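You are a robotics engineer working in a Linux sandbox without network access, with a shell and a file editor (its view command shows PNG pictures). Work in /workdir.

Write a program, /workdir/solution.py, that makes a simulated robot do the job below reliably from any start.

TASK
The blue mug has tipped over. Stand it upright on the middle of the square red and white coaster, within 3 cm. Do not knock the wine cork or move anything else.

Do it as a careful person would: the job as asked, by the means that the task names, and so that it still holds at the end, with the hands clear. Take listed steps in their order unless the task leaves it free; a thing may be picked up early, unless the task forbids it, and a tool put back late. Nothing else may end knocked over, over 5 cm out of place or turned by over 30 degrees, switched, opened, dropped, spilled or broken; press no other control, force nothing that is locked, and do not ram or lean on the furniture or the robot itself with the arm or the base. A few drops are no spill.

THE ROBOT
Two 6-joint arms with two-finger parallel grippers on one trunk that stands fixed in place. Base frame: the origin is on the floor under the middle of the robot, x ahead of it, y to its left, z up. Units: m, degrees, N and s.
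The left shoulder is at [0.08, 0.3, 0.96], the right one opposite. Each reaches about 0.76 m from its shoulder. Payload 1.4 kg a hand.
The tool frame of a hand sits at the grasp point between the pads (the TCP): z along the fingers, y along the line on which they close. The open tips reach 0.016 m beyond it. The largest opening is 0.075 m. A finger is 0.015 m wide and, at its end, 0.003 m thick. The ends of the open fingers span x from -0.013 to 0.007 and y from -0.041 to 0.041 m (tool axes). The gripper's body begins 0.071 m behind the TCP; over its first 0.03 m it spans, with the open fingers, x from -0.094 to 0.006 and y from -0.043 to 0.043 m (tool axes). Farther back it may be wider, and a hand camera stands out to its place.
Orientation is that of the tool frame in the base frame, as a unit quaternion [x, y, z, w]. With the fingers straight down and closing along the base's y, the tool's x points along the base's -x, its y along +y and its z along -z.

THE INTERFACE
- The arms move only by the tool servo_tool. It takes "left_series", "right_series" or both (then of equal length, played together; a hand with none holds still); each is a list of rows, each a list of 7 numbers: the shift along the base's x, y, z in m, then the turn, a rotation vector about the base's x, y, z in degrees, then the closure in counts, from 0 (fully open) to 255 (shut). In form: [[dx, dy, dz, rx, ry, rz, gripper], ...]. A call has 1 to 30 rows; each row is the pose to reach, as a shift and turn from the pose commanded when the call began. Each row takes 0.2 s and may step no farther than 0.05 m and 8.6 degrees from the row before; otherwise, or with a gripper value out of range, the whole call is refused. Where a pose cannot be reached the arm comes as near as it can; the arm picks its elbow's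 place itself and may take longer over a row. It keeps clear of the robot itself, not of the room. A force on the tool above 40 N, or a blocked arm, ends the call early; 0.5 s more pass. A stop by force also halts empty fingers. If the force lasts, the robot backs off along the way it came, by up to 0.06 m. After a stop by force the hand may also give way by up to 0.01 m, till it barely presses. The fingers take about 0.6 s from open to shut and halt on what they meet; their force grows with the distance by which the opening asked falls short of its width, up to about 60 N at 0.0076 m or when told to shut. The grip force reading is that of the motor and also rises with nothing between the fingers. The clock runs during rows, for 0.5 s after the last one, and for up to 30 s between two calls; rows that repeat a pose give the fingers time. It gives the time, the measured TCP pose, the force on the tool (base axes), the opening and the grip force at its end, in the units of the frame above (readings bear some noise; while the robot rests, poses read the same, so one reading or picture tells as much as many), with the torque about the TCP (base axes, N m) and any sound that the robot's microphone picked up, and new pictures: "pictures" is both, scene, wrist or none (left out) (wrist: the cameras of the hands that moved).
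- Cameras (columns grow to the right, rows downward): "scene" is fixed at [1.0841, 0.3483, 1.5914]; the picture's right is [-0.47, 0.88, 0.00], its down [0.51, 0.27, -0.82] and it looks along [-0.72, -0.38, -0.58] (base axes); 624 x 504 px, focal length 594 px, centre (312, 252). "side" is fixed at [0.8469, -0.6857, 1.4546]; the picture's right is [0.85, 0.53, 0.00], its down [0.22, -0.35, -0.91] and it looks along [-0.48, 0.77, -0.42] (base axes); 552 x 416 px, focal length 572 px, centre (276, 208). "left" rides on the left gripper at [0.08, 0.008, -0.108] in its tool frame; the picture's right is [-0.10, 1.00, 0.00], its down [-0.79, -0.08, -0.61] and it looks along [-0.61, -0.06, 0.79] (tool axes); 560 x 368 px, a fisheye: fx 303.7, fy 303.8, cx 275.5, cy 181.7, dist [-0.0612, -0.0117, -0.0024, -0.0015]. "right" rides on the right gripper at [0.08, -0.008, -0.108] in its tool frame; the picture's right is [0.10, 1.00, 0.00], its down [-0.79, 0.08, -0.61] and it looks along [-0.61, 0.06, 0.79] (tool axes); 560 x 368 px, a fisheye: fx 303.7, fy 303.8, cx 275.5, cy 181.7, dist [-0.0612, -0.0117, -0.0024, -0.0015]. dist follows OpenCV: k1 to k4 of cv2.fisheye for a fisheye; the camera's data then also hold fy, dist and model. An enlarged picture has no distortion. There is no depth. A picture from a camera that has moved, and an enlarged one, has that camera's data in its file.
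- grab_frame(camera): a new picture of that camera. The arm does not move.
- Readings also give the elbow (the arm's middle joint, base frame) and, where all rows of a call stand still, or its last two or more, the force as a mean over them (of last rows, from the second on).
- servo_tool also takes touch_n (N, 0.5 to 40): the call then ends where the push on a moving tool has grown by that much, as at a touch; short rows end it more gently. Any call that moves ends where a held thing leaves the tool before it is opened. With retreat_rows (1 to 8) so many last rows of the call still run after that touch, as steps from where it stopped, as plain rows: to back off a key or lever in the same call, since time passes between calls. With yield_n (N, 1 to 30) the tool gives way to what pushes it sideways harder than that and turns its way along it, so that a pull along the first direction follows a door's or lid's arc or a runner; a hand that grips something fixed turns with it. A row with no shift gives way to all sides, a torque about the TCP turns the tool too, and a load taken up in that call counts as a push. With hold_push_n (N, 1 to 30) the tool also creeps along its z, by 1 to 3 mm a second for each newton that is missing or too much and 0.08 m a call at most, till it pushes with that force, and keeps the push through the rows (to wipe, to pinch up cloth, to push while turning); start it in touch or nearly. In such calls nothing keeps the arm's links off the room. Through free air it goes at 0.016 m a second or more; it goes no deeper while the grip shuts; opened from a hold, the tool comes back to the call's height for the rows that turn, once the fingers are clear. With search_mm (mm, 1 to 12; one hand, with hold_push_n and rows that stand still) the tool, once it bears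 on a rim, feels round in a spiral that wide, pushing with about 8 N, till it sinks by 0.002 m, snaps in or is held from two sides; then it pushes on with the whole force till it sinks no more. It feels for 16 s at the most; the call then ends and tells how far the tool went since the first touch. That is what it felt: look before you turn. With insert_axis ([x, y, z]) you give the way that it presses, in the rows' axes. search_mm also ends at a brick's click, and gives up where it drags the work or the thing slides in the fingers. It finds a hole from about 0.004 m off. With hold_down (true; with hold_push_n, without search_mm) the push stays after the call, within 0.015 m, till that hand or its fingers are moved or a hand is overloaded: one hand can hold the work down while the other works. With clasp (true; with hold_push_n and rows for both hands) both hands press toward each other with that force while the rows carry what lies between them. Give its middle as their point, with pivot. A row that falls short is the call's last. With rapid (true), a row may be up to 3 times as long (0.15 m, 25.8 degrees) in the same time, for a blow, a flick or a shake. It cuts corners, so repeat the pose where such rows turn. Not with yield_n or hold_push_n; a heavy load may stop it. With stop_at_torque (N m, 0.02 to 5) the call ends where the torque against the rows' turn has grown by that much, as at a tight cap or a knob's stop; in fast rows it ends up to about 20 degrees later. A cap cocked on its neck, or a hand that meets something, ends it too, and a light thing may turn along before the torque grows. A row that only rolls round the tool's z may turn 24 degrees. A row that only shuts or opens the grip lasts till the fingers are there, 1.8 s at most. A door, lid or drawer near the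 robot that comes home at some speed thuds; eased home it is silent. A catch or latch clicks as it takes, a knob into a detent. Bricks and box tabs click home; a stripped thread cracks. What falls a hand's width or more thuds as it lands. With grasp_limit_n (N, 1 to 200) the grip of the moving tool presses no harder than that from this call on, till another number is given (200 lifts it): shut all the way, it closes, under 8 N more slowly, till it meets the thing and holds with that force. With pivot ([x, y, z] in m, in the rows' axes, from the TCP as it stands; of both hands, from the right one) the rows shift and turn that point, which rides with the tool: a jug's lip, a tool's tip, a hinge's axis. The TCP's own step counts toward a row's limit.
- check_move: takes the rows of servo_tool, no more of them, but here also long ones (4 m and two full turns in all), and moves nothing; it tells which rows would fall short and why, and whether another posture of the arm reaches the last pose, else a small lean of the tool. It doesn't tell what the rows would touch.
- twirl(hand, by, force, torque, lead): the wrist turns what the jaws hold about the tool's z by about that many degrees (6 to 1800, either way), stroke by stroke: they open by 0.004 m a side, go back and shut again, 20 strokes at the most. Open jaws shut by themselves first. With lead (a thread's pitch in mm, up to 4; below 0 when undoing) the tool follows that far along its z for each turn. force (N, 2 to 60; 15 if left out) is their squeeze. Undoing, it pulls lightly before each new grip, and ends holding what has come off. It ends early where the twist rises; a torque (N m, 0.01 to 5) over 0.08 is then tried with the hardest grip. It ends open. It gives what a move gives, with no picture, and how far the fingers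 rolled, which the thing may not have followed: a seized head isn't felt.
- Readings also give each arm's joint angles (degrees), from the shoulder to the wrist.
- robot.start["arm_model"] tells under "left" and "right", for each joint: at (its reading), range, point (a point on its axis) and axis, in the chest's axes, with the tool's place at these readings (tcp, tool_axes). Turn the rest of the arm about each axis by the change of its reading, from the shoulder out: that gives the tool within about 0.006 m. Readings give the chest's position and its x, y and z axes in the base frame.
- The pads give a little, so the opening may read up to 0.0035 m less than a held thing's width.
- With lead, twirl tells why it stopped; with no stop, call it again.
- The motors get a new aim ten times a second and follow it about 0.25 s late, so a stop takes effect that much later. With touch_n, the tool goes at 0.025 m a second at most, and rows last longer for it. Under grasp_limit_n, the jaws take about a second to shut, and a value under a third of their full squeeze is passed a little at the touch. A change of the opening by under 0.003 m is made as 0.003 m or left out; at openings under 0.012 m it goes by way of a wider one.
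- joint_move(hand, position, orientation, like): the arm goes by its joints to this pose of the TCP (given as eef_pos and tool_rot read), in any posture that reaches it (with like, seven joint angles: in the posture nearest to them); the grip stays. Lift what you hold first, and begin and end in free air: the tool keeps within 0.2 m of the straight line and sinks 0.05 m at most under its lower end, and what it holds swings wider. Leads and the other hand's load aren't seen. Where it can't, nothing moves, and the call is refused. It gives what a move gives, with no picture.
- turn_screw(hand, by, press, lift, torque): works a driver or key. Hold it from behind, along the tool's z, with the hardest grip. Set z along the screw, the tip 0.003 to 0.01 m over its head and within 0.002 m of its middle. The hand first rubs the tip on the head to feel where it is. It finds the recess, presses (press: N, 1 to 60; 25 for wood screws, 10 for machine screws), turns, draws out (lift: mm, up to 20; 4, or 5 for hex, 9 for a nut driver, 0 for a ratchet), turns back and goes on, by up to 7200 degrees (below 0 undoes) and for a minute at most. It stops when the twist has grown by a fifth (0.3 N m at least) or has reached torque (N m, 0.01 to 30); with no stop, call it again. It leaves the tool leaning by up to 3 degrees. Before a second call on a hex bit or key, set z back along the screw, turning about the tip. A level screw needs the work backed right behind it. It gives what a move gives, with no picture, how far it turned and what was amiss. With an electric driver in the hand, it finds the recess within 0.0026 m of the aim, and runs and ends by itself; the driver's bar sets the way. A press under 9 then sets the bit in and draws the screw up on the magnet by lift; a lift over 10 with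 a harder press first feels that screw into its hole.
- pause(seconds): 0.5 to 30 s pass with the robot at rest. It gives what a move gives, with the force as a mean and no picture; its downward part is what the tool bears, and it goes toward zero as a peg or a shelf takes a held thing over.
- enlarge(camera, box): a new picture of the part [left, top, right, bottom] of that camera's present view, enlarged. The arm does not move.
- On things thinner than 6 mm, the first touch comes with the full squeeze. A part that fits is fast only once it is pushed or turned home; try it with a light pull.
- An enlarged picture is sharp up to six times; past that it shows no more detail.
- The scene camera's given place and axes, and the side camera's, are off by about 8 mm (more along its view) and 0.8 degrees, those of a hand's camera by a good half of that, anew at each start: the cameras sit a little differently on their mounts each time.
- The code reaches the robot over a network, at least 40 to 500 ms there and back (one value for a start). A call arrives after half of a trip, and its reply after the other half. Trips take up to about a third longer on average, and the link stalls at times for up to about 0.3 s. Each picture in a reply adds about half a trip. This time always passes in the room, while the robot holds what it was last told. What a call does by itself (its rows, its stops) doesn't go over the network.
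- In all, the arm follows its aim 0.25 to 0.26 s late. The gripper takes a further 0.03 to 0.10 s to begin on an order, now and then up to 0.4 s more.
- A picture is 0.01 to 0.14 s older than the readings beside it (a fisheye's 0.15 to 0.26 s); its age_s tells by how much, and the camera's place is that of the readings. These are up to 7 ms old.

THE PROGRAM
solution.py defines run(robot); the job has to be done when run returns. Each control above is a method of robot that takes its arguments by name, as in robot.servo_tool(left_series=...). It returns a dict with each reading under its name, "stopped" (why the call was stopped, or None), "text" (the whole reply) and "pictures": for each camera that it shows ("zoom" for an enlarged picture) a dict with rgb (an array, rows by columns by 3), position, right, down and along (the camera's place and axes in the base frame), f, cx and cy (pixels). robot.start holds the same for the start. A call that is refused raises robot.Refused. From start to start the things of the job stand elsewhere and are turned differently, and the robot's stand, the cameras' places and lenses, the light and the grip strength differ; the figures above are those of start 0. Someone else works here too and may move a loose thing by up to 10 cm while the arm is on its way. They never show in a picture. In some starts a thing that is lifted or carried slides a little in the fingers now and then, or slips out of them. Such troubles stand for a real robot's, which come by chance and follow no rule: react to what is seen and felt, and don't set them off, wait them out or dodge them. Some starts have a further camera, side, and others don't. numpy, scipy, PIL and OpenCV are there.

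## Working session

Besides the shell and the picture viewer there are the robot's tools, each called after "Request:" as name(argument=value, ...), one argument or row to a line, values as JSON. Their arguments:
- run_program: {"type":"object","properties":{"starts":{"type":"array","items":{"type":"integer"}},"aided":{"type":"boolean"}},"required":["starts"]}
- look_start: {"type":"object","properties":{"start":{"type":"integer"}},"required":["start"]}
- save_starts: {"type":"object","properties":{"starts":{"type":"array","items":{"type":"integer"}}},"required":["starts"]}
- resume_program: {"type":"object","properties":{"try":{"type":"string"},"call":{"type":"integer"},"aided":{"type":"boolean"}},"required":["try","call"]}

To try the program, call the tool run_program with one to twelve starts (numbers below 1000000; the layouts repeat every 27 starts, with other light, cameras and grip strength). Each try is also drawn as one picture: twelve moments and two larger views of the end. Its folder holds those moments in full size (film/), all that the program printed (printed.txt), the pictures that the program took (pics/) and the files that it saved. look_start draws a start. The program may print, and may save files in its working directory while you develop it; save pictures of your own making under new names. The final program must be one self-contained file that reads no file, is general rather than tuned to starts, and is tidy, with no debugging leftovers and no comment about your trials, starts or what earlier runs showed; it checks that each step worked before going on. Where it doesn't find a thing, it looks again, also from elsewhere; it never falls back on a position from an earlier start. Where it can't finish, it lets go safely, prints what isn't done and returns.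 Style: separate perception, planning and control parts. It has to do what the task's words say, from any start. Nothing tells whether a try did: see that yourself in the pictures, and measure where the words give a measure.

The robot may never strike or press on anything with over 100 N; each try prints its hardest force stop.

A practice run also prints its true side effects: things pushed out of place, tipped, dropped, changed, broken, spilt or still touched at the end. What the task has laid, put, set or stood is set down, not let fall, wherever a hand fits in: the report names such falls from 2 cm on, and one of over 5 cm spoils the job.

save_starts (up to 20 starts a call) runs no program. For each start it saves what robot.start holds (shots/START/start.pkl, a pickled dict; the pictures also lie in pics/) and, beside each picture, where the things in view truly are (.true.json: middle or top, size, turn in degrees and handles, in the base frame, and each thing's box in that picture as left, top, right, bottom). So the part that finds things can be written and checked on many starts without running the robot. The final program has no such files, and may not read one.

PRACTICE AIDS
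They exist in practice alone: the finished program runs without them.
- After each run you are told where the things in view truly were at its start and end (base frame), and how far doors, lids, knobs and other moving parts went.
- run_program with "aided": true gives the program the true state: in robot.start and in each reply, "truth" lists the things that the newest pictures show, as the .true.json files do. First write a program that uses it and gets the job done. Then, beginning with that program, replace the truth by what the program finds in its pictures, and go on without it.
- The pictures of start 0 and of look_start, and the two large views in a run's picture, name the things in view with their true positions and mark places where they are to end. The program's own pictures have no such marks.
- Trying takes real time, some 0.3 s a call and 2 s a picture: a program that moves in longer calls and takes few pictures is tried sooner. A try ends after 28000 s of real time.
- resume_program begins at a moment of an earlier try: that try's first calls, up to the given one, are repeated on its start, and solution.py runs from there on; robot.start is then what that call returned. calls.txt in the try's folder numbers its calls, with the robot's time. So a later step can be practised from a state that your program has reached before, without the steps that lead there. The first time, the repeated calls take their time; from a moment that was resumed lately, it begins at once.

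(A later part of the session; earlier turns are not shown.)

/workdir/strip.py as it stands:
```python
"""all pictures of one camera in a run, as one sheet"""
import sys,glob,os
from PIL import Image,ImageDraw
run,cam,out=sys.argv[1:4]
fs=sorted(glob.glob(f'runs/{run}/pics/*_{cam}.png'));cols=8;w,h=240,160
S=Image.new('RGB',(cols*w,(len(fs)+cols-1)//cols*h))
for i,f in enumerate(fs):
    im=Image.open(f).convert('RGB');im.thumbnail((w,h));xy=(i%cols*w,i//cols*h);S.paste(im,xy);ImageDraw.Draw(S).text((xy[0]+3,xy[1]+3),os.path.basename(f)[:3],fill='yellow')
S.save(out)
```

View /workdir/v/s1.png

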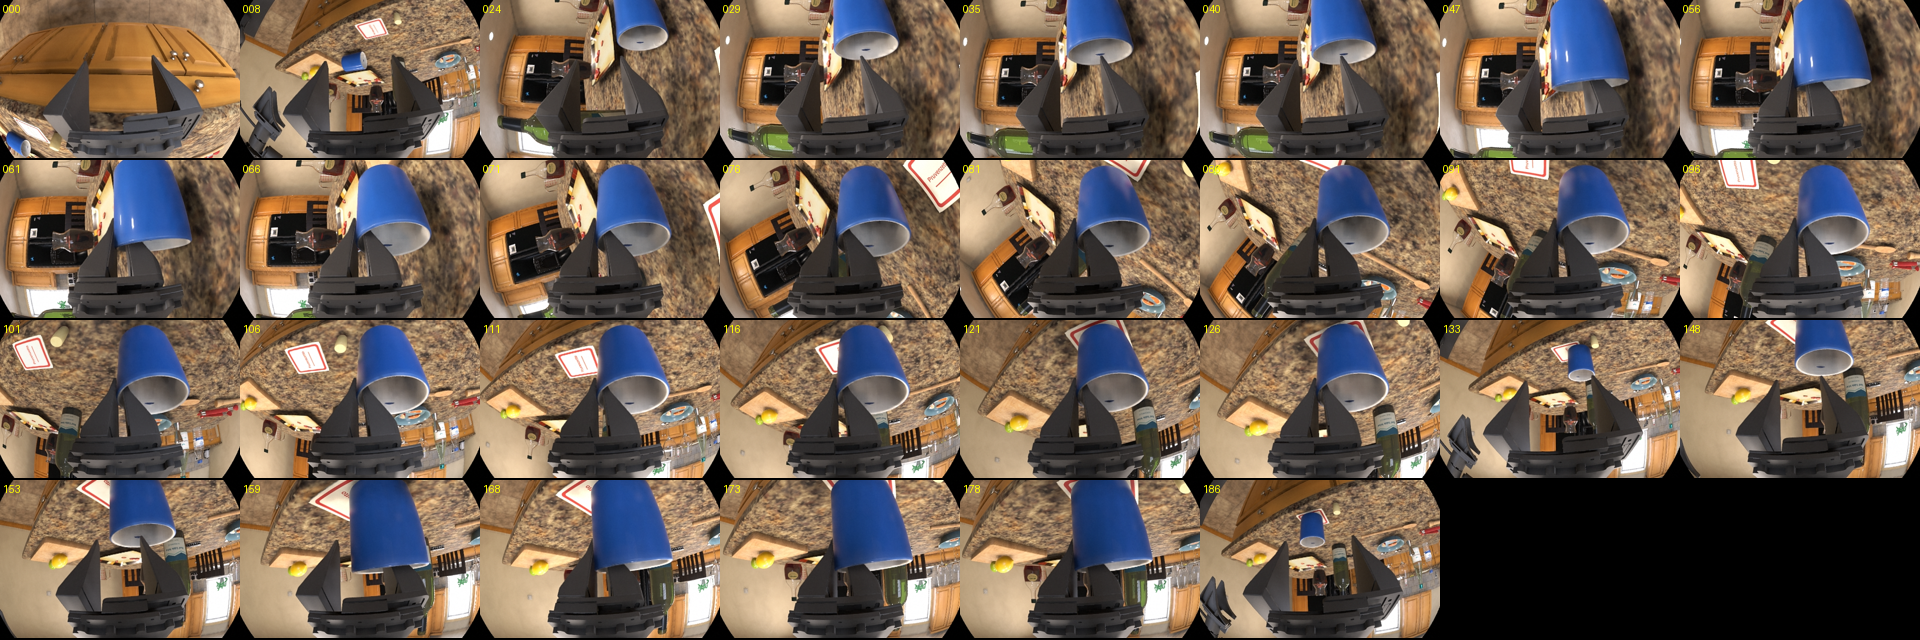

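View /workdir/runs/040_start743327/film.png

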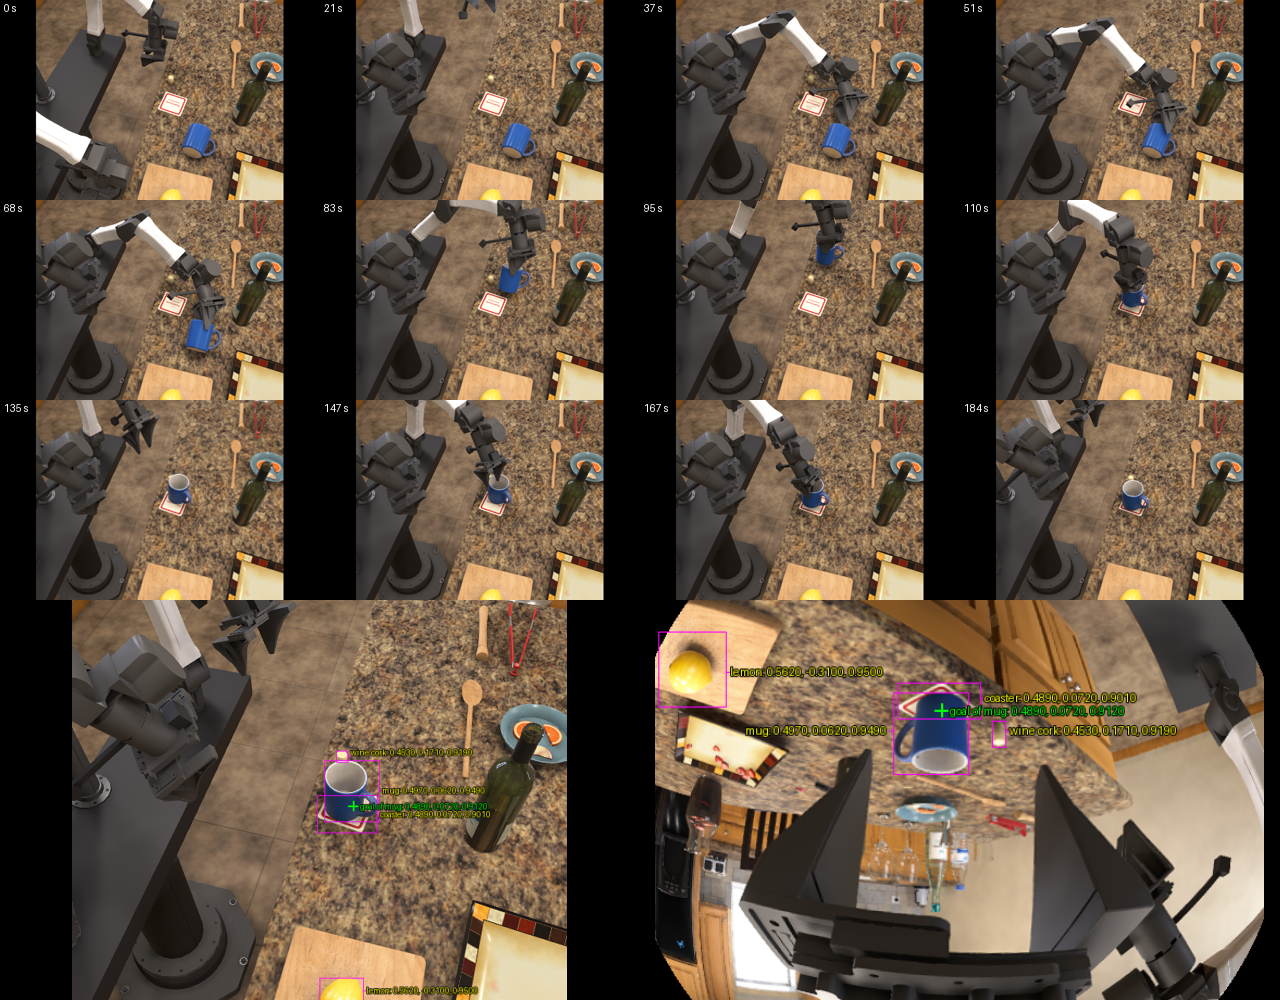

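Request:
run_program(
  starts=[447013,272923,75992,369900,474264,252257,886413,988210,770071,165009,476477,784345],
)

```text
start 447013: the program ran to its end; ended at 70 s after 86 calls; force stops 0; side effects: none; picture: runs/041_start447013/film.png
truly, at the start (base frame, m): mug middle [0.618, -0.043, 0.931], turned -8.0 degrees; coaster middle [0.506, 0.151, 0.901], turned -84.0 degrees; wine cork middle [0.635, 0.429, 0.919], turned 68.0 degrees; wooden board middle [0.57, -0.32, 0.911], turned -90.0 degrees; lemon middle [0.562, -0.26, 0.95], turned -112.0 degrees; lime middle [0.577, -0.4, 0.945], turned -62.0 degrees; serving drawer middle [0.626, -0.135, 0.761], slid to 0.0 (shut 0.0, open 0.4); wooden spoon middle [0.702, 0.4, 0.908], turned 92.0 degrees; bar drawer middle [0.626, 0.55, 0.762], slid to 0.0 (shut 0.0, open 0.4)
truly, at the end (base frame, m): mug middle [0.517, 0.15, 0.949], turned 3.0 degrees; coaster middle [0.506, 0.151, 0.901], turned -84.0 degrees; wine cork middle [0.635, 0.429, 0.919], turned 68.0 degrees; lemon middle [0.562, -0.26, 0.95], turned -112.0 degrees; wooden board middle [0.57, -0.32, 0.911], turned -90.0 degrees
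truly, parts that move: serving drawer slides from 0 (shut) to 400 (open) mm: 0 at the start, 0 to 0 on the way, 0 at the end; bar drawer slides from 0 (shut) to 400 (open) mm: 0 at the start, 0 to 0 on the way, 0 at the end; corkscrew worm turns from 0 (shut) to 90 (open) degrees: -0 at the start, -0 to -0 on the way, -0 at the end
The mug stands on the middle of the coaster.

start 272923: the program ran to its end; ended at 83 s after 98 calls; force stops 0; side effects: none; picture: runs/041_start272923/film.png
truly, at the start (base frame, m): mug middle [0.618, -0.093, 0.931], turned -8.0 degrees; coaster middle [0.523, 0.229, 0.901], turned 22.0 degrees; wine cork middle [0.625, 0.228, 0.919], turned -37.0 degrees; lemon middle [0.562, -0.31, 0.95], turned -112.0 degrees; wooden board middle [0.57, -0.37, 0.911], turned -90.0 degrees; lime middle [0.577, -0.45, 0.945], turned -62.0 degrees; serving drawer middle [0.626, -0.185, 0.761], slid to 0.0 (shut 0.0, open 0.4); bar drawer middle [0.626, 0.5, 0.762], slid to 0.0 (shut 0.0, open 0.4); wooden spoon middle [0.702, 0.35, 0.908], turned 92.0 degrees
truly, at the end (base frame, m): mug middle [0.534, 0.236, 0.949], turned 43.0 degrees; coaster middle [0.523, 0.229, 0.901], turned 22.0 degrees; wine cork middle [0.625, 0.228, 0.919], turned -37.0 degrees; lemon middle [0.562, -0.31, 0.95], turned -112.0 degrees; wooden board middle [0.57, -0.37, 0.911], turned -90.0 degrees
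truly, parts that move: serving drawer slides from 0 (shut) to 400 (open) mm: 0 at the start, 0 to 0 on the way, 0 at the end; bar drawer slides from 0 (shut) to 400 (open) mm: 0 at the start, 0 to 0 on the way, 0 at the end; corkscrew worm turns from 0 (shut) to 90 (open) degrees: -0 at the start, -0 to -0 on the way, -0 at the end; corkscrew lever turns from 0 (shut) to 130 (open) degrees: 0 at the start, 0 to 0 on the way, 0 at the end
The mug stands on the middle of the coaster.

start 75992: the program ran to its end; ended at 84 s after 93 calls; force stops 0; side effects: none; picture: runs/041_start75992/film.png
truly, at the start (base frame, m): mug middle [0.568, -0.093, 0.931], turned -8.0 degrees; coaster middle [0.439, 0.07, 0.901], turned 29.0 degrees; wine cork middle [0.531, 0.196, 0.919], turned 118.0 degrees; lemon middle [0.512, -0.31, 0.95], turned -112.0 degrees; wooden board middle [0.52, -0.37, 0.911], turned -90.0 degrees; lime middle [0.527, -0.45, 0.945], turned -62.0 degrees; serving drawer middle [0.576, -0.185, 0.761], slid to 0.0 (shut 0.0, open 0.4); wooden spoon middle [0.652, 0.35, 0.908], turned 92.0 degrees; bar drawer middle [0.576, 0.5, 0.762], slid to 0.0 (shut 0.0, open 0.4)
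truly, at the end (base frame, m): mug middle [0.454, 0.069, 0.949], turned -9.0 degrees; coaster middle [0.439, 0.07, 0.901], turned 30.0 degrees; wine cork middle [0.531, 0.196, 0.919], turned 118.0 degrees; lemon middle [0.512, -0.31, 0.95], turned -112.0 degrees; wooden board middle [0.52, -0.37, 0.911], turned -90.0 degrees; lime middle [0.527, -0.45, 0.945], turned -62.0 degrees
truly, parts that move: serving drawer slides from 0 (shut) to 400 (open) mm: 0 at the start, 0 to 0 on the way, 0 at the end; bar drawer slides from 0 (shut) to 400 (open) mm: 0 at the start, 0 to 0 on the way, 0 at the end
The mug stands on the middle of the coaster.

start 369900: the program ran to its end; ended at 105 s after 86 calls; force stops 0; side effects: none; picture: runs/041_start369900/film.png
truly, at the start (base frame, m): mug middle [0.618, -0.093, 0.931], turned -8.0 degrees; coaster middle [0.473, 0.121, 0.901], turned 43.0 degrees; wine cork middle [0.588, 0.265, 0.919], turned 58.0 degrees; lemon middle [0.562, -0.31, 0.95], turned -112.0 degrees; wooden board middle [0.57, -0.37, 0.911], turned -90.0 degrees; lime middle [0.577, -0.45, 0.945], turned -62.0 degrees; serving drawer middle [0.626, -0.185, 0.761], slid to 0.0 (shut 0.0, open 0.4); bar drawer middle [0.626, 0.5, 0.762], slid to 0.0 (shut 0.0, open 0.4); wooden spoon middle [0.702, 0.35, 0.908], turned 92.0 degrees
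truly, at the end (base frame, m): mug middle [0.488, 0.119, 0.949], turned -2.0 degrees; coaster middle [0.473, 0.121, 0.901], turned 43.0 degrees; wine cork middle [0.588, 0.265, 0.919], turned 58.0 degrees; lemon middle [0.562, -0.31, 0.95], turned -112.0 degrees; wooden board middle [0.57, -0.37, 0.911], turned -90.0 degrees
truly, parts that move: serving drawer slides from 0 (shut) to 400 (open) mm: 0 at the start, 0 to 0 on the way, 0 at the end; bar drawer slides from 0 (shut) to 400 (open) mm: 0 at the start, 0 to 0 on the way, 0 at the end; corkscrew worm turns from 0 (shut) to 90 (open) degrees: -0 at the start, -0 to -0 on the way, -0 at the end; corkscrew lever turns from 0 (shut) to 130 (open) degrees: 0 at the start, 0 to 0 on the way, 0 at the end
The mug stands on the middle of the coaster.

start 474264: the program ran to its end; ended at 92 s after 98 calls; force stops 0; side effects: none; picture: runs/041_start474264/film.png
truly, at the start (base frame, m): mug middle [0.618, -0.043, 0.931], turned -8.0 degrees; coaster middle [0.546, 0.323, 0.901], turned -47.0 degrees; wine cork middle [0.478, 0.433, 0.919], turned 52.0 degrees; wooden board middle [0.57, -0.32, 0.911], turned -90.0 degrees; lemon middle [0.562, -0.26, 0.95], turned -112.0 degrees; lime middle [0.577, -0.4, 0.945], turned -62.0 degrees; serving drawer middle [0.626, -0.135, 0.761], slid to 0.0 (shut 0.0, open 0.4); wooden spoon middle [0.702, 0.4, 0.908], turned 92.0 degrees; bar drawer middle [0.626, 0.55, 0.762], slid to 0.0 (shut 0.0, open 0.4)
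truly, at the end (base frame, m): mug middle [0.557, 0.328, 0.949], turned 27.0 degrees; coaster middle [0.546, 0.323, 0.901], turned -47.0 degrees; wine cork middle [0.478, 0.433, 0.919], turned 52.0 degrees; lemon middle [0.562, -0.26, 0.95], turned -112.0 degrees; wooden board middle [0.57, -0.32, 0.911], turned -90.0 degrees
truly, parts that move: serving drawer slides from 0 (shut) to 400 (open) mm: 0 at the start, 0 to 0 on the way, 0 at the end; bar drawer slides from 0 (shut) to 400 (open) mm: 0 at the start, 0 to 0 on the way, 0 at the end; corkscrew worm turns from 0 (shut) to 90 (open) degrees: -0 at the start, -0 to -0 on the way, -0 at the end; corkscrew lever turns from 0 (shut) to 130 (open) degrees: 0 at the start, 0 to 0 on the way, 0 at the end
The mug stands on the middle of the coaster.

start 252257: the program ran to its end; ended at 74 s after 103 calls; force stops 0; side effects: none; picture: runs/041_start252257/film.png
truly, at the start (base frame, m): mug middle [0.668, -0.093, 0.931], turned -8.0 degrees; coaster middle [0.538, 0.097, 0.901], turned 101.0 degrees; wine cork middle [0.679, 0.151, 0.919], turned -28.0 degrees; lemon middle [0.612, -0.31, 0.95], turned -112.0 degrees; wooden board middle [0.62, -0.37, 0.911], turned -90.0 degrees; lime middle [0.627, -0.45, 0.945], turned -62.0 degrees; serving drawer middle [0.676, -0.186, 0.761], slid to 0.0 (shut 0.0, open 0.4); wooden spoon middle [0.752, 0.35, 0.908], turned 92.0 degrees; bar drawer middle [0.676, 0.5, 0.762], slid to 0.0 (shut 0.0, open 0.4)
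truly, at the end (base frame, m): mug middle [0.551, 0.096, 0.949], turned -9.0 degrees; coaster middle [0.538, 0.097, 0.901], turned 101.0 degrees; wine cork middle [0.679, 0.151, 0.919], turned -28.0 degrees; lemon middle [0.612, -0.31, 0.95], turned -112.0 degrees
truly, parts that move: serving drawer slides from 0 (shut) to 400 (open) mm: 0 at the start, 0 to 0 on the way, 0 at the end; bar drawer slides from 0 (shut) to 400 (open) mm: 0 at the start, 0 to 0 on the way, 0 at the end; corkscrew worm turns from 0 (shut) to 90 (open) degrees: -0 at the start, -0 to -0 on the way, -0 at the end; corkscrew lever turns from 0 (shut) to 130 (open) degrees: 0 at the start, 0 to 0 on the way, 0 at the end
The mug stands on the middle of the coaster.

start 886413: the program ran to its end; ended at 98 s after 108 calls; force stops 0; side effects: none; picture: runs/041_start886413/film.png
truly, at the start (base frame, m): mug middle [0.618, -0.093, 0.931], turned -8.0 degrees; coaster middle [0.462, 0.35, 0.901], turned 137.0 degrees; wine cork middle [0.63, 0.513, 0.919], turned -48.0 degrees; lemon middle [0.562, -0.31, 0.95], turned -112.0 degrees; wooden board middle [0.57, -0.37, 0.911], turned -90.0 degrees; lime middle [0.577, -0.45, 0.945], turned -62.0 degrees; serving drawer middle [0.626, -0.185, 0.761], slid to 0.0 (shut 0.0, open 0.4); bar drawer middle [0.626, 0.5, 0.762], slid to 0.0 (shut 0.0, open 0.4); wooden spoon middle [0.702, 0.35, 0.908], turned 92.0 degrees
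truly, at the end (base frame, m): mug middle [0.475, 0.357, 0.949], turned 29.0 degrees; coaster middle [0.462, 0.35, 0.901], turned 137.0 degrees; wine cork middle [0.63, 0.513, 0.919], turned -48.0 degrees; lemon middle [0.562, -0.31, 0.95], turned -112.0 degrees
truly, parts that move: serving drawer slides from 0 (shut) to 400 (open) mm: 0 at the start, 0 to 0 on the way, 0 at the end; bar drawer slides from 0 (shut) to 400 (open) mm: 0 at the start, 0 to 0 on the way, 0 at the end; corkscrew worm turns from 0 (shut) to 90 (open) degrees: -0 at the start, -0 to -0 on the way, -0 at the end; corkscrew lever turns from 0 (shut) to 130 (open) degrees: 0 at the start, 0 to 0 on the way, 0 at the end
The mug stands on the middle of the coaster.

start 988210: the program ran to its end; ended at 103 s after 91 calls; force stops 0; side effects: none; picture: runs/041_start988210/film.png
truly, at the start (base frame, m): mug middle [0.568, -0.143, 0.931], turned -8.0 degrees; coaster middle [0.541, -0.007, 0.901], turned -109.0 degrees; wine cork middle [0.578, 0.285, 0.919], turned 34.0 degrees; lemon middle [0.512, -0.36, 0.95], turned -112.0 degrees; wooden board middle [0.52, -0.42, 0.911], turned -90.0 degrees; serving drawer middle [0.576, -0.236, 0.761], slid to 0.0 (shut 0.0, open 0.4); lime middle [0.527, -0.5, 0.945], turned -62.0 degrees; bar drawer middle [0.576, 0.45, 0.762], slid to 0.0 (shut 0.0, open 0.4); wooden spoon middle [0.652, 0.3, 0.908], turned 92.0 degrees
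truly, at the end (base frame, m): mug middle [0.558, -0.015, 0.949], turned -13.0 degrees; coaster middle [0.541, -0.007, 0.901], turned -109.0 degrees; wine cork middle [0.578, 0.285, 0.919], turned 34.0 degrees; lemon middle [0.512, -0.36, 0.95], turned -112.0 degrees; wooden board middle [0.52, -0.42, 0.911], turned -90.0 degrees; lime middle [0.527, -0.5, 0.945], turned -62.0 degrees
truly, parts that move: serving drawer slides from 0 (shut) to 400 (open) mm: 0 at the start, 0 to 0 on the way, 0 at the end; bar drawer slides from 0 (shut) to 400 (open) mm: 0 at the start, 0 to 0 on the way, 0 at the end; corkscrew worm turns from 0 (shut) to 90 (open) degrees: -0 at the start, -0 to -0 on the way, -0 at the end; corkscrew lever turns from 0 (shut) to 130 (open) degrees: 0 at the start, 0 to 0 on the way, 0 at the end
The mug stands on the middle of the coaster.

start 770071: the program ran to its end; ended at 85 s after 87 calls; force stops 0; side effects: none; picture: runs/041_start770071/film.png
truly, at the start (base frame, m): mug middle [0.568, -0.093, 0.931], turned -8.0 degrees; coaster middle [0.5, 0.08, 0.901], turned -25.0 degrees; wine cork middle [0.415, 0.194, 0.919], turned -121.0 degrees; lemon middle [0.512, -0.31, 0.95], turned -112.0 degrees; wooden board middle [0.52, -0.37, 0.911], turned -90.0 degrees; lime middle [0.527, -0.45, 0.945], turned -62.0 degrees; serving drawer middle [0.576, -0.185, 0.761], slid to 0.0 (shut 0.0, open 0.4); wooden spoon middle [0.652, 0.35, 0.908], turned 92.0 degrees; bar drawer middle [0.576, 0.5, 0.762], slid to 0.0 (shut 0.0, open 0.4)
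truly, at the end (base frame, m): mug middle [0.512, 0.076, 0.949], turned -12.0 degrees; coaster middle [0.5, 0.08, 0.901], turned -25.0 degrees; wine cork middle [0.415, 0.194, 0.919], turned -121.0 degrees; lemon middle [0.512, -0.31, 0.95], turned -112.0 degrees; wooden board middle [0.52, -0.37, 0.911], turned -90.0 degrees; lime middle [0.527, -0.45, 0.945], turned -62.0 degrees
truly, parts that move: serving drawer slides from 0 (shut) to 400 (open) mm: 0 at the start, 0 to 0 on the way, 0 at the end; bar drawer slides from 0 (shut) to 400 (open) mm: 0 at the start, 0 to 0 on the way, 0 at the end; corkscrew worm turns from 0 (shut) to 90 (open) degrees: -0 at the start, -0 to -0 on the way, -0 at the end; corkscrew lever turns from 0 (shut) to 130 (open) degrees: 0 at the start, 0 to 0 on the way, 0 at the end
The mug stands on the middle of the coaster.

start 165009: the program ran to its end; ended at 96 s after 94 calls; force stops 0; side effects: none; picture: runs/041_start165009/film.png
truly, at the start (base frame, m): mug middle [0.668, -0.043, 0.931], turned -8.0 degrees; coaster middle [0.506, 0.069, 0.901], turned -5.0 degrees; wine cork middle [0.594, 0.31, 0.919], turned 94.0 degrees; wooden board middle [0.62, -0.32, 0.911], turned -90.0 degrees; lemon middle [0.612, -0.26, 0.95], turned -112.0 degrees; lime middle [0.627, -0.4, 0.945], turned -62.0 degrees; serving drawer middle [0.676, -0.135, 0.761], slid to 0.0 (shut 0.0, open 0.4); wooden spoon middle [0.752, 0.4, 0.908], turned 92.0 degrees; bar drawer middle [0.676, 0.55, 0.762], slid to 0.0 (shut 0.0, open 0.4)
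truly, at the end (base frame, m): mug middle [0.518, 0.066, 0.949], turned -8.0 degrees; coaster middle [0.506, 0.069, 0.901], turned -5.0 degrees; wine cork middle [0.594, 0.31, 0.919], turned 94.0 degrees; lemon middle [0.612, -0.26, 0.95], turned -112.0 degrees
truly, parts that move: serving drawer slides from 0 (shut) to 400 (open) mm: 0 at the start, 0 to 0 on the way, 0 at the end; bar drawer slides from 0 (shut) to 400 (open) mm: 0 at the start, 0 to 0 on the way, 0 at the end; corkscrew worm turns from 0 (shut) to 90 (open) degrees: -0 at the start, -0 to -0 on the way, -0 at the end; corkscrew lever turns from 0 (shut) to 130 (open) degrees: 0 at the start, 0 to 0 on the way, 0 at the end
The mug stands on the middle of the coaster.

start 476477: the program ran to its end; ended at 84 s after 93 calls; force stops 0; side effects: none; picture: runs/041_start476477/film.png
truly, at the start (base frame, m): mug middle [0.618, -0.093, 0.931], turned -8.0 degrees; coaster middle [0.51, 0.175, 0.901], turned -165.0 degrees; wine cork middle [0.441, 0.307, 0.919], turned 115.0 degrees; lemon middle [0.562, -0.31, 0.95], turned -112.0 degrees; wooden board middle [0.57, -0.37, 0.911], turned -90.0 degrees; lime middle [0.577, -0.45, 0.945], turned -62.0 degrees; serving drawer middle [0.626, -0.185, 0.761], slid to 0.0 (shut 0.0, open 0.4); bar drawer middle [0.626, 0.5, 0.762], slid to 0.0 (shut 0.0, open 0.4); wooden spoon middle [0.702, 0.35, 0.908], turned 92.0 degrees
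truly, at the end (base frame, m): mug middle [0.521, 0.178, 0.949], turned 15.0 degrees; coaster middle [0.51, 0.175, 0.901], turned -165.0 degrees; wine cork middle [0.441, 0.307, 0.919], turned 115.0 degrees; lemon middle [0.562, -0.31, 0.95], turned -112.0 degrees; wooden board middle [0.57, -0.37, 0.911], turned -90.0 degrees
truly, parts that move: serving drawer slides from 0 (shut) to 400 (open) mm: 0 at the start, 0 to 0 on the way, 0 at the end; bar drawer slides from 0 (shut) to 400 (open) mm: 0 at the start, 0 to 0 on the way, 0 at the end; corkscrew worm turns from 0 (shut) to 90 (open) degrees: -0 at the start, -0 to -0 on the way, -0 at the end; corkscrew lever turns from 0 (shut) to 130 (open) degrees: 0 at the start, 0 to 0 on the way, 0 at the end
The mug stands on the middle of the coaster.

start 784345: the program ran to its end; ended at 75 s after 92 calls; force stops 0; side effects: none; picture: runs/041_start784345/film.png
truly, at the start (base frame, m): mug middle [0.618, -0.043, 0.931], turned -8.0 degrees; coaster middle [0.45, 0.139, 0.901], turned 5.0 degrees; wine cork middle [0.559, 0.268, 0.919], turned -143.0 degrees; lemon middle [0.562, -0.26, 0.95], turned -112.0 degrees; wooden board middle [0.57, -0.32, 0.911], turned -90.0 degrees; lime middle [0.577, -0.4, 0.945], turned -62.0 degrees; serving drawer middle [0.626, -0.135, 0.761], slid to 0.0 (shut 0.0, open 0.4); wooden spoon middle [0.702, 0.4, 0.908], turned 92.0 degrees; bar drawer middle [0.626, 0.55, 0.762], slid to 0.0 (shut 0.0, open 0.4)
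truly, at the end (base frame, m): mug middle [0.464, 0.135, 0.949], turned -13.0 degrees; coaster middle [0.45, 0.139, 0.901], turned 5.0 degrees; wine cork middle [0.559, 0.268, 0.919], turned -143.0 degrees; lemon middle [0.562, -0.26, 0.95], turned -112.0 degrees; wooden board middle [0.57, -0.32, 0.911], turned -90.0 degrees; lime middle [0.577, -0.4, 0.945], turned -62.0 degrees
truly, parts that move: serving drawer slides from 0 (shut) to 400 (open) mm: 0 at the start, 0 to 0 on the way, 0 at the end; bar drawer slides from 0 (shut) to 400 (open) mm: 0 at the start, 0 to 0 on the way, 0 at the end; corkscrew worm turns from 0 (shut) to 90 (open) degrees: -0 at the start, -0 to -0 on the way, -0 at the end; corkscrew lever turns from 0 (shut) to 130 (open) degrees: 0 at the start, 0 to 0 on the way, 0 at the end
The mug stands on the middle of the coaster.
```

Request:
run_program(
  starts=[920634,235002,492256,10739,262181,196180,146458,503515,817883,604084,154617,786087],
)

```text
start 920634: the program ran to its end; ended at 111 s after 92 calls; force stops 0; side effects: none; picture: runs/042_start920634/film.png
truly, at the start (base frame, m): mug middle [0.618, -0.093, 0.931], turned -8.0 degrees; coaster middle [0.458, 0.062, 0.901], turned 93.0 degrees; wine cork middle [0.621, 0.199, 0.919], turned -87.0 degrees; lemon middle [0.562, -0.31, 0.95], turned -112.0 degrees; wooden board middle [0.57, -0.37, 0.911], turned -90.0 degrees; lime middle [0.577, -0.45, 0.945], turned -62.0 degrees; serving drawer middle [0.626, -0.185, 0.761], slid to 0.0 (shut 0.0, open 0.4); bar drawer middle [0.626, 0.5, 0.762], slid to 0.0 (shut 0.0, open 0.4); wooden spoon middle [0.702, 0.35, 0.908], turned 92.0 degrees
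truly, at the end (base frame, m): mug middle [0.472, 0.051, 0.949], turned -8.0 degrees; coaster middle [0.458, 0.062, 0.901], turned 93.0 degrees; wine cork middle [0.621, 0.199, 0.919], turned -87.0 degrees; lemon middle [0.562, -0.31, 0.95], turned -112.0 degrees; wooden board middle [0.57, -0.37, 0.911], turned -90.0 degrees
truly, parts that move: serving drawer slides from 0 (shut) to 400 (open) mm: 0 at the start, 0 to 0 on the way, 0 at the end; bar drawer slides from 0 (shut) to 400 (open) mm: 0 at the start, 0 to 0 on the way, 0 at the end; corkscrew worm turns from 0 (shut) to 90 (open) degrees: -0 at the start, -0 to -0 on the way, -0 at the end; corkscrew lever turns from 0 (shut) to 130 (open) degrees: 0 at the start, 0 to 0 on the way, 0 at the end
The mug stands on the middle of the coaster.

start 235002: the program ran to its end; ended at 164 s after 185 calls; force stops 0; side effects: none; picture: runs/042_start235002/film.png
truly, at the start (base frame, m): mug middle [0.618, -0.143, 0.931], turned -8.0 degrees; coaster middle [0.5, 0.09, 0.901], turned 35.0 degrees; wine cork middle [0.474, 0.259, 0.919], turned -36.0 degrees; lemon middle [0.562, -0.36, 0.95], turned -112.0 degrees; wooden board middle [0.57, -0.42, 0.911], turned -90.0 degrees; lime middle [0.577, -0.5, 0.945], turned -62.0 degrees; serving drawer middle [0.626, -0.236, 0.761], slid to 0.0 (shut 0.0, open 0.4); bar drawer middle [0.626, 0.45, 0.762], slid to 0.0 (shut 0.0, open 0.4); wooden spoon middle [0.702, 0.3, 0.908], turned 92.0 degrees
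truly, at the end (base frame, m): mug middle [0.506, 0.095, 0.949], turned 67.0 degrees; coaster middle [0.5, 0.09, 0.901], turned 35.0 degrees; wine cork middle [0.474, 0.259, 0.919], turned -36.0 degrees; lemon middle [0.562, -0.36, 0.95], turned -112.0 degrees
truly, parts that move: serving drawer slides from 0 (shut) to 400 (open) mm: 0 at the start, 0 to 0 on the way, 0 at the end; bar drawer slides from 0 (shut) to 400 (open) mm: 0 at the start, 0 to 0 on the way, 0 at the end; corkscrew worm turns from 0 (shut) to 90 (open) degrees: -0 at the start, -0 to -0 on the way, -0 at the end; corkscrew lever turns from 0 (shut) to 130 (open) degrees: 0 at the start, 0 to 0 on the way, 0 at the end
The mug stands on the middle of the coaster.

start 492256: the program ran to its end; ended at 125 s after 99 calls; force stops 0; side effects: none; picture: runs/042_start492256/film.png
truly, at the start (base frame, m): mug middle [0.618, -0.143, 0.931], turned -8.0 degrees; coaster middle [0.468, 0.1, 0.901], turned 150.0 degrees; wine cork middle [0.442, 0.2, 0.919], turned -37.0 degrees; lemon middle [0.562, -0.36, 0.95], turned -112.0 degrees; wooden board middle [0.57, -0.42, 0.911], turned -90.0 degrees; lime middle [0.577, -0.5, 0.945], turned -62.0 degrees; serving drawer middle [0.626, -0.236, 0.761], slid to 0.0 (shut 0.0, open 0.4); bar drawer middle [0.626, 0.45, 0.762], slid to 0.0 (shut 0.0, open 0.4); wooden spoon middle [0.702, 0.3, 0.908], turned 92.0 degrees
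truly, at the end (base frame, m): mug middle [0.481, 0.099, 0.949], turned -3.0 degrees; coaster middle [0.468, 0.1, 0.901], turned 150.0 degrees; wine cork middle [0.442, 0.2, 0.919], turned -37.0 degrees; lemon middle [0.562, -0.36, 0.95], turned -112.0 degrees
truly, parts that move: serving drawer slides from 0 (shut) to 400 (open) mm: 0 at the start, 0 to 0 on the way, 0 at the end; bar drawer slides from 0 (shut) to 400 (open) mm: 0 at the start, 0 to 0 on the way, 0 at the end; corkscrew worm turns from 0 (shut) to 90 (open) degrees: -0 at the start, -0 to -0 on the way, -0 at the end; corkscrew lever turns from 0 (shut) to 130 (open) degrees: 0 at the start, 0 to 0 on the way, 0 at the end
The mug stands on the middle of the coaster.

start 10739: the program ran to its end; ended at 72 s after 92 calls; force stops 0; side effects: none; picture: runs/042_start10739/film.png
truly, at the start (base frame, m): mug middle [0.618, -0.143, 0.931], turned -8.0 degrees; coaster middle [0.564, 0.029, 0.901], turned -32.0 degrees; wine cork middle [0.643, 0.169, 0.919], turned 152.0 degrees; lemon middle [0.562, -0.36, 0.95], turned -112.0 degrees; wooden board middle [0.57, -0.42, 0.911], turned -90.0 degrees; lime middle [0.577, -0.5, 0.945], turned -62.0 degrees; serving drawer middle [0.626, -0.236, 0.761], slid to 0.0 (shut 0.0, open 0.4); bar drawer middle [0.626, 0.45, 0.762], slid to 0.0 (shut 0.0, open 0.4); wooden spoon middle [0.702, 0.3, 0.908], turned 92.0 degrees
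truly, at the end (base frame, m): mug middle [0.579, 0.027, 0.949], turned -5.0 degrees; coaster middle [0.564, 0.029, 0.901], turned -32.0 degrees; wine cork middle [0.643, 0.169, 0.919], turned 152.0 degrees; lemon middle [0.562, -0.36, 0.95], turned -112.0 degrees; wooden board middle [0.57, -0.42, 0.911], turned -90.0 degrees
truly, parts that move: serving drawer slides from 0 (shut) to 400 (open) mm: 0 at the start, 0 to 0 on the way, 0 at the end; bar drawer slides from 0 (shut) to 400 (open) mm: 0 at the start, 0 to 0 on the way, 0 at the end; corkscrew worm turns from 0 (shut) to 90 (open) degrees: -0 at the start, -0 to -0 on the way, -0 at the end; corkscrew lever turns from 0 (shut) to 130 (open) degrees: 0 at the start, 0 to 0 on the way, 0 at the end
The mug stands on the middle of the coaster.

start 262181: the program ran to its end; ended at 85 s after 87 calls; force stops 0; side effects: none; picture: runs/042_start262181/film.png
truly, at the start (base frame, m): mug middle [0.56, -0.087, 0.931], turned -11.0 degrees; coaster middle [0.538, -0.011, 0.901], turned 16.0 degrees; wine cork middle [0.546, 0.297, 0.919], turned 15.0 degrees; lemon middle [0.512, -0.31, 0.95], turned -112.0 degrees; wooden board middle [0.52, -0.37, 0.911], turned -90.0 degrees; lime middle [0.527, -0.45, 0.945], turned -62.0 degrees; serving drawer middle [0.576, -0.185, 0.761], slid to 0.0 (shut 0.0, open 0.4); wooden spoon middle [0.652, 0.35, 0.908], turned 92.0 degrees; bar drawer middle [0.576, 0.5, 0.762], slid to 0.0 (shut 0.0, open 0.4)
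truly, at the end (base frame, m): mug middle [0.552, -0.018, 0.949], turned -17.0 degrees; coaster middle [0.54, -0.013, 0.901], turned 16.0 degrees; wine cork middle [0.546, 0.297, 0.919], turned 15.0 degrees; lemon middle [0.512, -0.31, 0.95], turned -112.0 degrees; wooden board middle [0.52, -0.37, 0.911], turned -90.0 degrees; lime middle [0.527, -0.45, 0.945], turned -62.0 degrees; red wine bottle middle [0.704, 0.07, 1.049], turned -102.0 degrees
truly, parts that move: serving drawer slides from 0 (shut) to 400 (open) mm: 0 at the start, 0 to 0 on the way, 0 at the end; bar drawer slides from 0 (shut) to 400 (open) mm: 0 at the start, 0 to 0 on the way, 0 at the end; corkscrew worm turns from 0 (shut) to 90 (open) degrees: -0 at the start, -0 to -0 on the way, -0 at the end; corkscrew lever turns from 0 (shut) to 130 (open) degrees: 0 at the start, 0 to 0 on the way, 0 at the end
The mug stands on the middle of the coaster.

start 196180: the program ran to its end; ended at 78 s after 102 calls; force stops 0; side effects: none; picture: runs/042_start196180/film.png
truly, at the start (base frame, m): mug middle [0.618, -0.093, 0.931], turned -8.0 degrees; coaster middle [0.482, 0.105, 0.901], turned -73.0 degrees; wine cork middle [0.431, 0.226, 0.919], turned -157.0 degrees; lemon middle [0.562, -0.31, 0.95], turned -112.0 degrees; wooden board middle [0.57, -0.37, 0.911], turned -90.0 degrees; lime middle [0.577, -0.45, 0.945], turned -62.0 degrees; serving drawer middle [0.626, -0.185, 0.761], slid to 0.0 (shut 0.0, open 0.4); bar drawer middle [0.626, 0.5, 0.762], slid to 0.0 (shut 0.0, open 0.4); wooden spoon middle [0.702, 0.35, 0.908], turned 92.0 degrees
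truly, at the end (base frame, m): mug middle [0.497, 0.101, 0.949], turned 8.0 degrees; coaster middle [0.482, 0.105, 0.901], turned -73.0 degrees; wine cork middle [0.431, 0.226, 0.919], turned -157.0 degrees; lemon middle [0.562, -0.31, 0.95], turned -112.0 degrees; wooden board middle [0.57, -0.37, 0.911], turned -90.0 degrees
truly, parts that move: serving drawer slides from 0 (shut) to 400 (open) mm: 0 at the start, 0 to 0 on the way, 0 at the end; bar drawer slides from 0 (shut) to 400 (open) mm: 0 at the start, 0 to 0 on the way, 0 at the end; corkscrew worm turns from 0 (shut) to 90 (open) degrees: -0 at the start, -0 to -0 on the way, -0 at the end; corkscrew lever turns from 0 (shut) to 130 (open) degrees: 0 at the start, 0 to 0 on the way, 0 at the end
The mug stands on the middle of the coaster.

start 146458: the program ran to its end; ended at 150 s after 122 calls; force stops 0; side effects: none; picture: runs/042_start146458/film.png
truly, at the start (base frame, m): mug middle [0.568, -0.143, 0.931], turned -8.0 degrees; coaster middle [0.541, -0.007, 0.901], turned -109.0 degrees; wine cork middle [0.578, 0.285, 0.919], turned 34.0 degrees; lemon middle [0.512, -0.36, 0.95], turned -112.0 degrees; wooden board middle [0.52, -0.42, 0.911], turned -90.0 degrees; serving drawer middle [0.576, -0.236, 0.761], slid to 0.0 (shut 0.0, open 0.4); lime middle [0.527, -0.5, 0.945], turned -62.0 degrees; bar drawer middle [0.576, 0.45, 0.762], slid to 0.0 (shut 0.0, open 0.4); wooden spoon middle [0.652, 0.3, 0.908], turned 92.0 degrees
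truly, at the end (base frame, m): mug middle [0.55, -0.007, 0.949], turned 9.0 degrees; coaster middle [0.541, -0.007, 0.901], turned -109.0 degrees; wine cork middle [0.578, 0.285, 0.919], turned 34.0 degrees; lemon middle [0.512, -0.36, 0.95], turned -112.0 degrees; wooden board middle [0.52, -0.42, 0.911], turned -90.0 degrees; lime middle [0.527, -0.5, 0.945], turned -62.0 degrees
truly, parts that move: serving drawer slides from 0 (shut) to 400 (open) mm: 0 at the start, 0 to 0 on the way, 0 at the end; bar drawer slides from 0 (shut) to 400 (open) mm: 0 at the start, 0 to 0 on the way, 0 at the end; corkscrew worm turns from 0 (shut) to 90 (open) degrees: -0 at the start, -0 to -0 on the way, -0 at the end; corkscrew lever turns from 0 (shut) to 130 (open) degrees: 0 at the start, 0 to 0 on the way, 0 at the end
The mug stands on the middle of the coaster.

start 503515: the program ran to its end; ended at 91 s after 99 calls; force stops 0; side effects: none; picture: runs/042_start503515/film.png
truly, at the start (base frame, m): mug middle [0.618, -0.143, 0.931], turned -8.0 degrees; coaster middle [0.468, 0.1, 0.901], turned 150.0 degrees; wine cork middle [0.442, 0.2, 0.919], turned -37.0 degrees; lemon middle [0.562, -0.36, 0.95], turned -112.0 degrees; wooden board middle [0.57, -0.42, 0.911], turned -90.0 degrees; lime middle [0.577, -0.5, 0.945], turned -62.0 degrees; serving drawer middle [0.626, -0.236, 0.761], slid to 0.0 (shut 0.0, open 0.4); bar drawer middle [0.626, 0.45, 0.762], slid to 0.0 (shut 0.0, open 0.4); wooden spoon middle [0.702, 0.3, 0.908], turned 92.0 degrees
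truly, at the end (base frame, m): mug middle [0.482, 0.095, 0.949], turned -9.0 degrees; coaster middle [0.468, 0.1, 0.901], turned 150.0 degrees; wine cork middle [0.442, 0.2, 0.919], turned -37.0 degrees; lemon middle [0.562, -0.36, 0.95], turned -112.0 degrees
truly, parts that move: serving drawer slides from 0 (shut) to 400 (open) mm: 0 at the start, 0 to 0 on the way, 0 at the end; bar drawer slides from 0 (shut) to 400 (open) mm: 0 at the start, 0 to 0 on the way, 0 at the end; corkscrew worm turns from 0 (shut) to 90 (open) degrees: -0 at the start, -0 to -0 on the way, -0 at the end; corkscrew lever turns from 0 (shut) to 130 (open) degrees: 0 at the start, 0 to 0 on the way, 0 at the end
The mug stands on the middle of the coaster.

start 817883: the program ran to its end; ended at 109 s after 99 calls; force stops 0; side effects: none; picture: runs/042_start817883/film.png
truly, at the start (base frame, m): mug middle [0.618, -0.093, 0.931], turned -8.0 degrees; coaster middle [0.486, 0.22, 0.901], turned 47.0 degrees; wine cork middle [0.599, 0.335, 0.919], turned -15.0 degrees; lemon middle [0.562, -0.31, 0.95], turned -112.0 degrees; wooden board middle [0.57, -0.37, 0.911], turned -90.0 degrees; lime middle [0.577, -0.45, 0.945], turned -62.0 degrees; serving drawer middle [0.626, -0.185, 0.761], slid to 0.0 (shut 0.0, open 0.4); bar drawer middle [0.626, 0.5, 0.762], slid to 0.0 (shut 0.0, open 0.4); wooden spoon middle [0.702, 0.35, 0.908], turned 92.0 degrees
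truly, at the end (base frame, m): mug middle [0.498, 0.225, 0.949], turned 16.0 degrees; coaster middle [0.486, 0.22, 0.901], turned 47.0 degrees; wine cork middle [0.599, 0.335, 0.919], turned -15.0 degrees; lemon middle [0.562, -0.31, 0.95], turned -112.0 degrees; wooden board middle [0.57, -0.37, 0.911], turned -90.0 degrees
truly, parts that move: serving drawer slides from 0 (shut) to 400 (open) mm: 0 at the start, 0 to 0 on the way, 0 at the end; bar drawer slides from 0 (shut) to 400 (open) mm: 0 at the start, 0 to 0 on the way, 0 at the end; corkscrew worm turns from 0 (shut) to 90 (open) degrees: -0 at the start, -0 to -0 on the way, -0 at the end; corkscrew lever turns from 0 (shut) to 130 (open) degrees: 0 at the start, 0 to 0 on the way, 0 at the end
The mug stands on the middle of the coaster.

start 604084: the program ran to its end; ended at 392 s after 314 calls; force stops 0; side effects: none; picture: runs/042_start604084/film.png
truly, at the start (base frame, m): mug middle [0.618, -0.093, 0.931], turned -8.0 degrees; coaster middle [0.619, 0.064, 0.901], turned 78.0 degrees; wine cork middle [0.6, 0.277, 0.919], turned -15.0 degrees; lemon middle [0.562, -0.31, 0.95], turned -112.0 degrees; wooden board middle [0.57, -0.37, 0.911], turned -90.0 degrees; lime middle [0.577, -0.45, 0.945], turned -62.0 degrees; serving drawer middle [0.626, -0.185, 0.761], slid to 0.0 (shut 0.0, open 0.4); bar drawer middle [0.626, 0.5, 0.762], slid to 0.0 (shut 0.0, open 0.4); wooden spoon middle [0.702, 0.35, 0.908], turned 92.0 degrees
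truly, at the end (base frame, m): mug middle [0.632, 0.059, 0.949], turned -49.0 degrees; coaster middle [0.622, 0.066, 0.901], turned 78.0 degrees; wine cork middle [0.6, 0.277, 0.919], turned -15.0 degrees; lemon middle [0.562, -0.31, 0.95], turned -112.0 degrees; wooden board middle [0.57, -0.37, 0.911], turned -90.0 degrees
truly, parts that move: serving drawer slides from 0 (shut) to 400 (open) mm: 0 at the start, 0 to 0 on the way, 0 at the end; bar drawer slides from 0 (shut) to 400 (open) mm: 0 at the start, 0 to 0 on the way, 0 at the end; corkscrew worm turns from 0 (shut) to 90 (open) degrees: -0 at the start, -0 to -0 on the way, -0 at the end; corkscrew lever turns from 0 (shut) to 130 (open) degrees: 0 at the start, 0 to 0 on the way, 0 at the end
The mug stands on the middle of the coaster.

start 154617: the program ran to its end; ended at 77 s after 97 calls; force stops 0; side effects: none; picture: runs/042_start154617/film.png
truly, at the start (base frame, m): mug middle [0.618, -0.093, 0.931], turned -8.0 degrees; coaster middle [0.458, 0.062, 0.901], turned 93.0 degrees; wine cork middle [0.621, 0.199, 0.919], turned -87.0 degrees; lemon middle [0.562, -0.31, 0.95], turned -112.0 degrees; wooden board middle [0.57, -0.37, 0.911], turned -90.0 degrees; lime middle [0.577, -0.45, 0.945], turned -62.0 degrees; serving drawer middle [0.626, -0.185, 0.761], slid to 0.0 (shut 0.0, open 0.4); bar drawer middle [0.626, 0.5, 0.762], slid to 0.0 (shut 0.0, open 0.4); wooden spoon middle [0.702, 0.35, 0.908], turned 92.0 degrees
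truly, at the end (base frame, m): mug middle [0.47, 0.059, 0.949], turned -7.0 degrees; coaster middle [0.458, 0.062, 0.901], turned 93.0 degrees; wine cork middle [0.621, 0.199, 0.919], turned -87.0 degrees; lemon middle [0.562, -0.31, 0.95], turned -112.0 degrees; wooden board middle [0.57, -0.37, 0.911], turned -90.0 degrees
truly, parts that move: serving drawer slides from 0 (shut) to 400 (open) mm: 0 at the start, 0 to 0 on the way, 0 at the end; bar drawer slides from 0 (shut) to 400 (open) mm: 0 at the start, 0 to 0 on the way, 0 at the end; corkscrew worm turns from 0 (shut) to 90 (open) degrees: -0 at the start, -0 to -0 on the way, -0 at the end; corkscrew lever turns from 0 (shut) to 130 (open) degrees: 0 at the start, 0 to 0 on the way, 0 at the end
The mug stands on the middle of the coaster.

start 786087: the program ran to its end; ended at 91 s after 97 calls; force stops 0; side effects: none; picture: runs/042_start786087/film.png
truly, at the start (base frame, m): mug middle [0.618, -0.043, 0.931], turned -8.0 degrees; coaster middle [0.546, 0.323, 0.901], turned -47.0 degrees; wine cork middle [0.478, 0.433, 0.919], turned 52.0 degrees; lemon middle [0.562, -0.26, 0.95], turned -112.0 degrees; wooden board middle [0.57, -0.32, 0.911], turned -90.0 degrees; lime middle [0.577, -0.4, 0.945], turned -62.0 degrees; serving drawer middle [0.626, -0.135, 0.761], slid to 0.0 (shut 0.0, open 0.4); wooden spoon middle [0.702, 0.4, 0.908], turned 92.0 degrees; bar drawer middle [0.626, 0.55, 0.762], slid to 0.0 (shut 0.0, open 0.4)
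truly, at the end (base frame, m): mug middle [0.557, 0.325, 0.949], turned 21.0 degrees; coaster middle [0.546, 0.323, 0.901], turned -47.0 degrees; wine cork middle [0.478, 0.433, 0.919], turned 52.0 degrees; lemon middle [0.562, -0.26, 0.95], turned -112.0 degrees; wooden board middle [0.57, -0.32, 0.911], turned -90.0 degrees
truly, parts that move: serving drawer slides from 0 (shut) to 400 (open) mm: 0 at the start, 0 to 0 on the way, 0 at the end; bar drawer slides from 0 (shut) to 400 (open) mm: 0 at the start, 0 to 0 on the way, 0 at the end; corkscrew worm turns from 0 (shut) to 90 (open) degrees: -0 at the start, -0 to -0 on the way, -0 at the end; corkscrew lever turns from 0 (shut) to 130 (open) degrees: 0 at the start, 0 to 0 on the way, 0 at the end
The mug stands on the middle of the coaster.
```

```bash
cd /workdir && cmp solution.py solution_v4.py && echo same; python3 strip.py 042_start604084 left v/s1.png; python3 strip.py 042_start235002 left v/s2.png; python3 strip.py 042_start146458 left v/s3.png; for s in 604084 235002 146458; do awk '{printf "%s", substr($4,1,1)}' runs/042_start$s/calls.txt; echo; done
```

```text
same
ssssggggsgggsgggssggggsggggsggggssssggggsggggsggggsggggsggggsggggsssssggggssgggsgggsggggsggggsggggsggggssggggssssssggggssgggsgggsggggssggggsggggsggggssssggggsggggsggggsggggsggggsggggsggggsggggsssggggsgggsgggsggggsggggssggggssssggggsggggsggggssssggggsgggsgggsggggsggggssggggsggggssssggggsggggsggggsggggsggggssssgggg
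ssssggggsgggsgggssggggsggggsggggsggggssssggggsggggsggggsggggsssssggggsgggsgggsggggssggggssggggssssggggsggggsggggsggggsssggggsgggsgggsggggssggggsggggssggggssssggggsggggsggggsggggssssgggg
ssssggggsgggsgggsggggssggggsggggssssggggsggggsggggsggggssssggggsgggsgggsggggsggggssggggssssggggsggggsggggsggggsggggsssgggg
```

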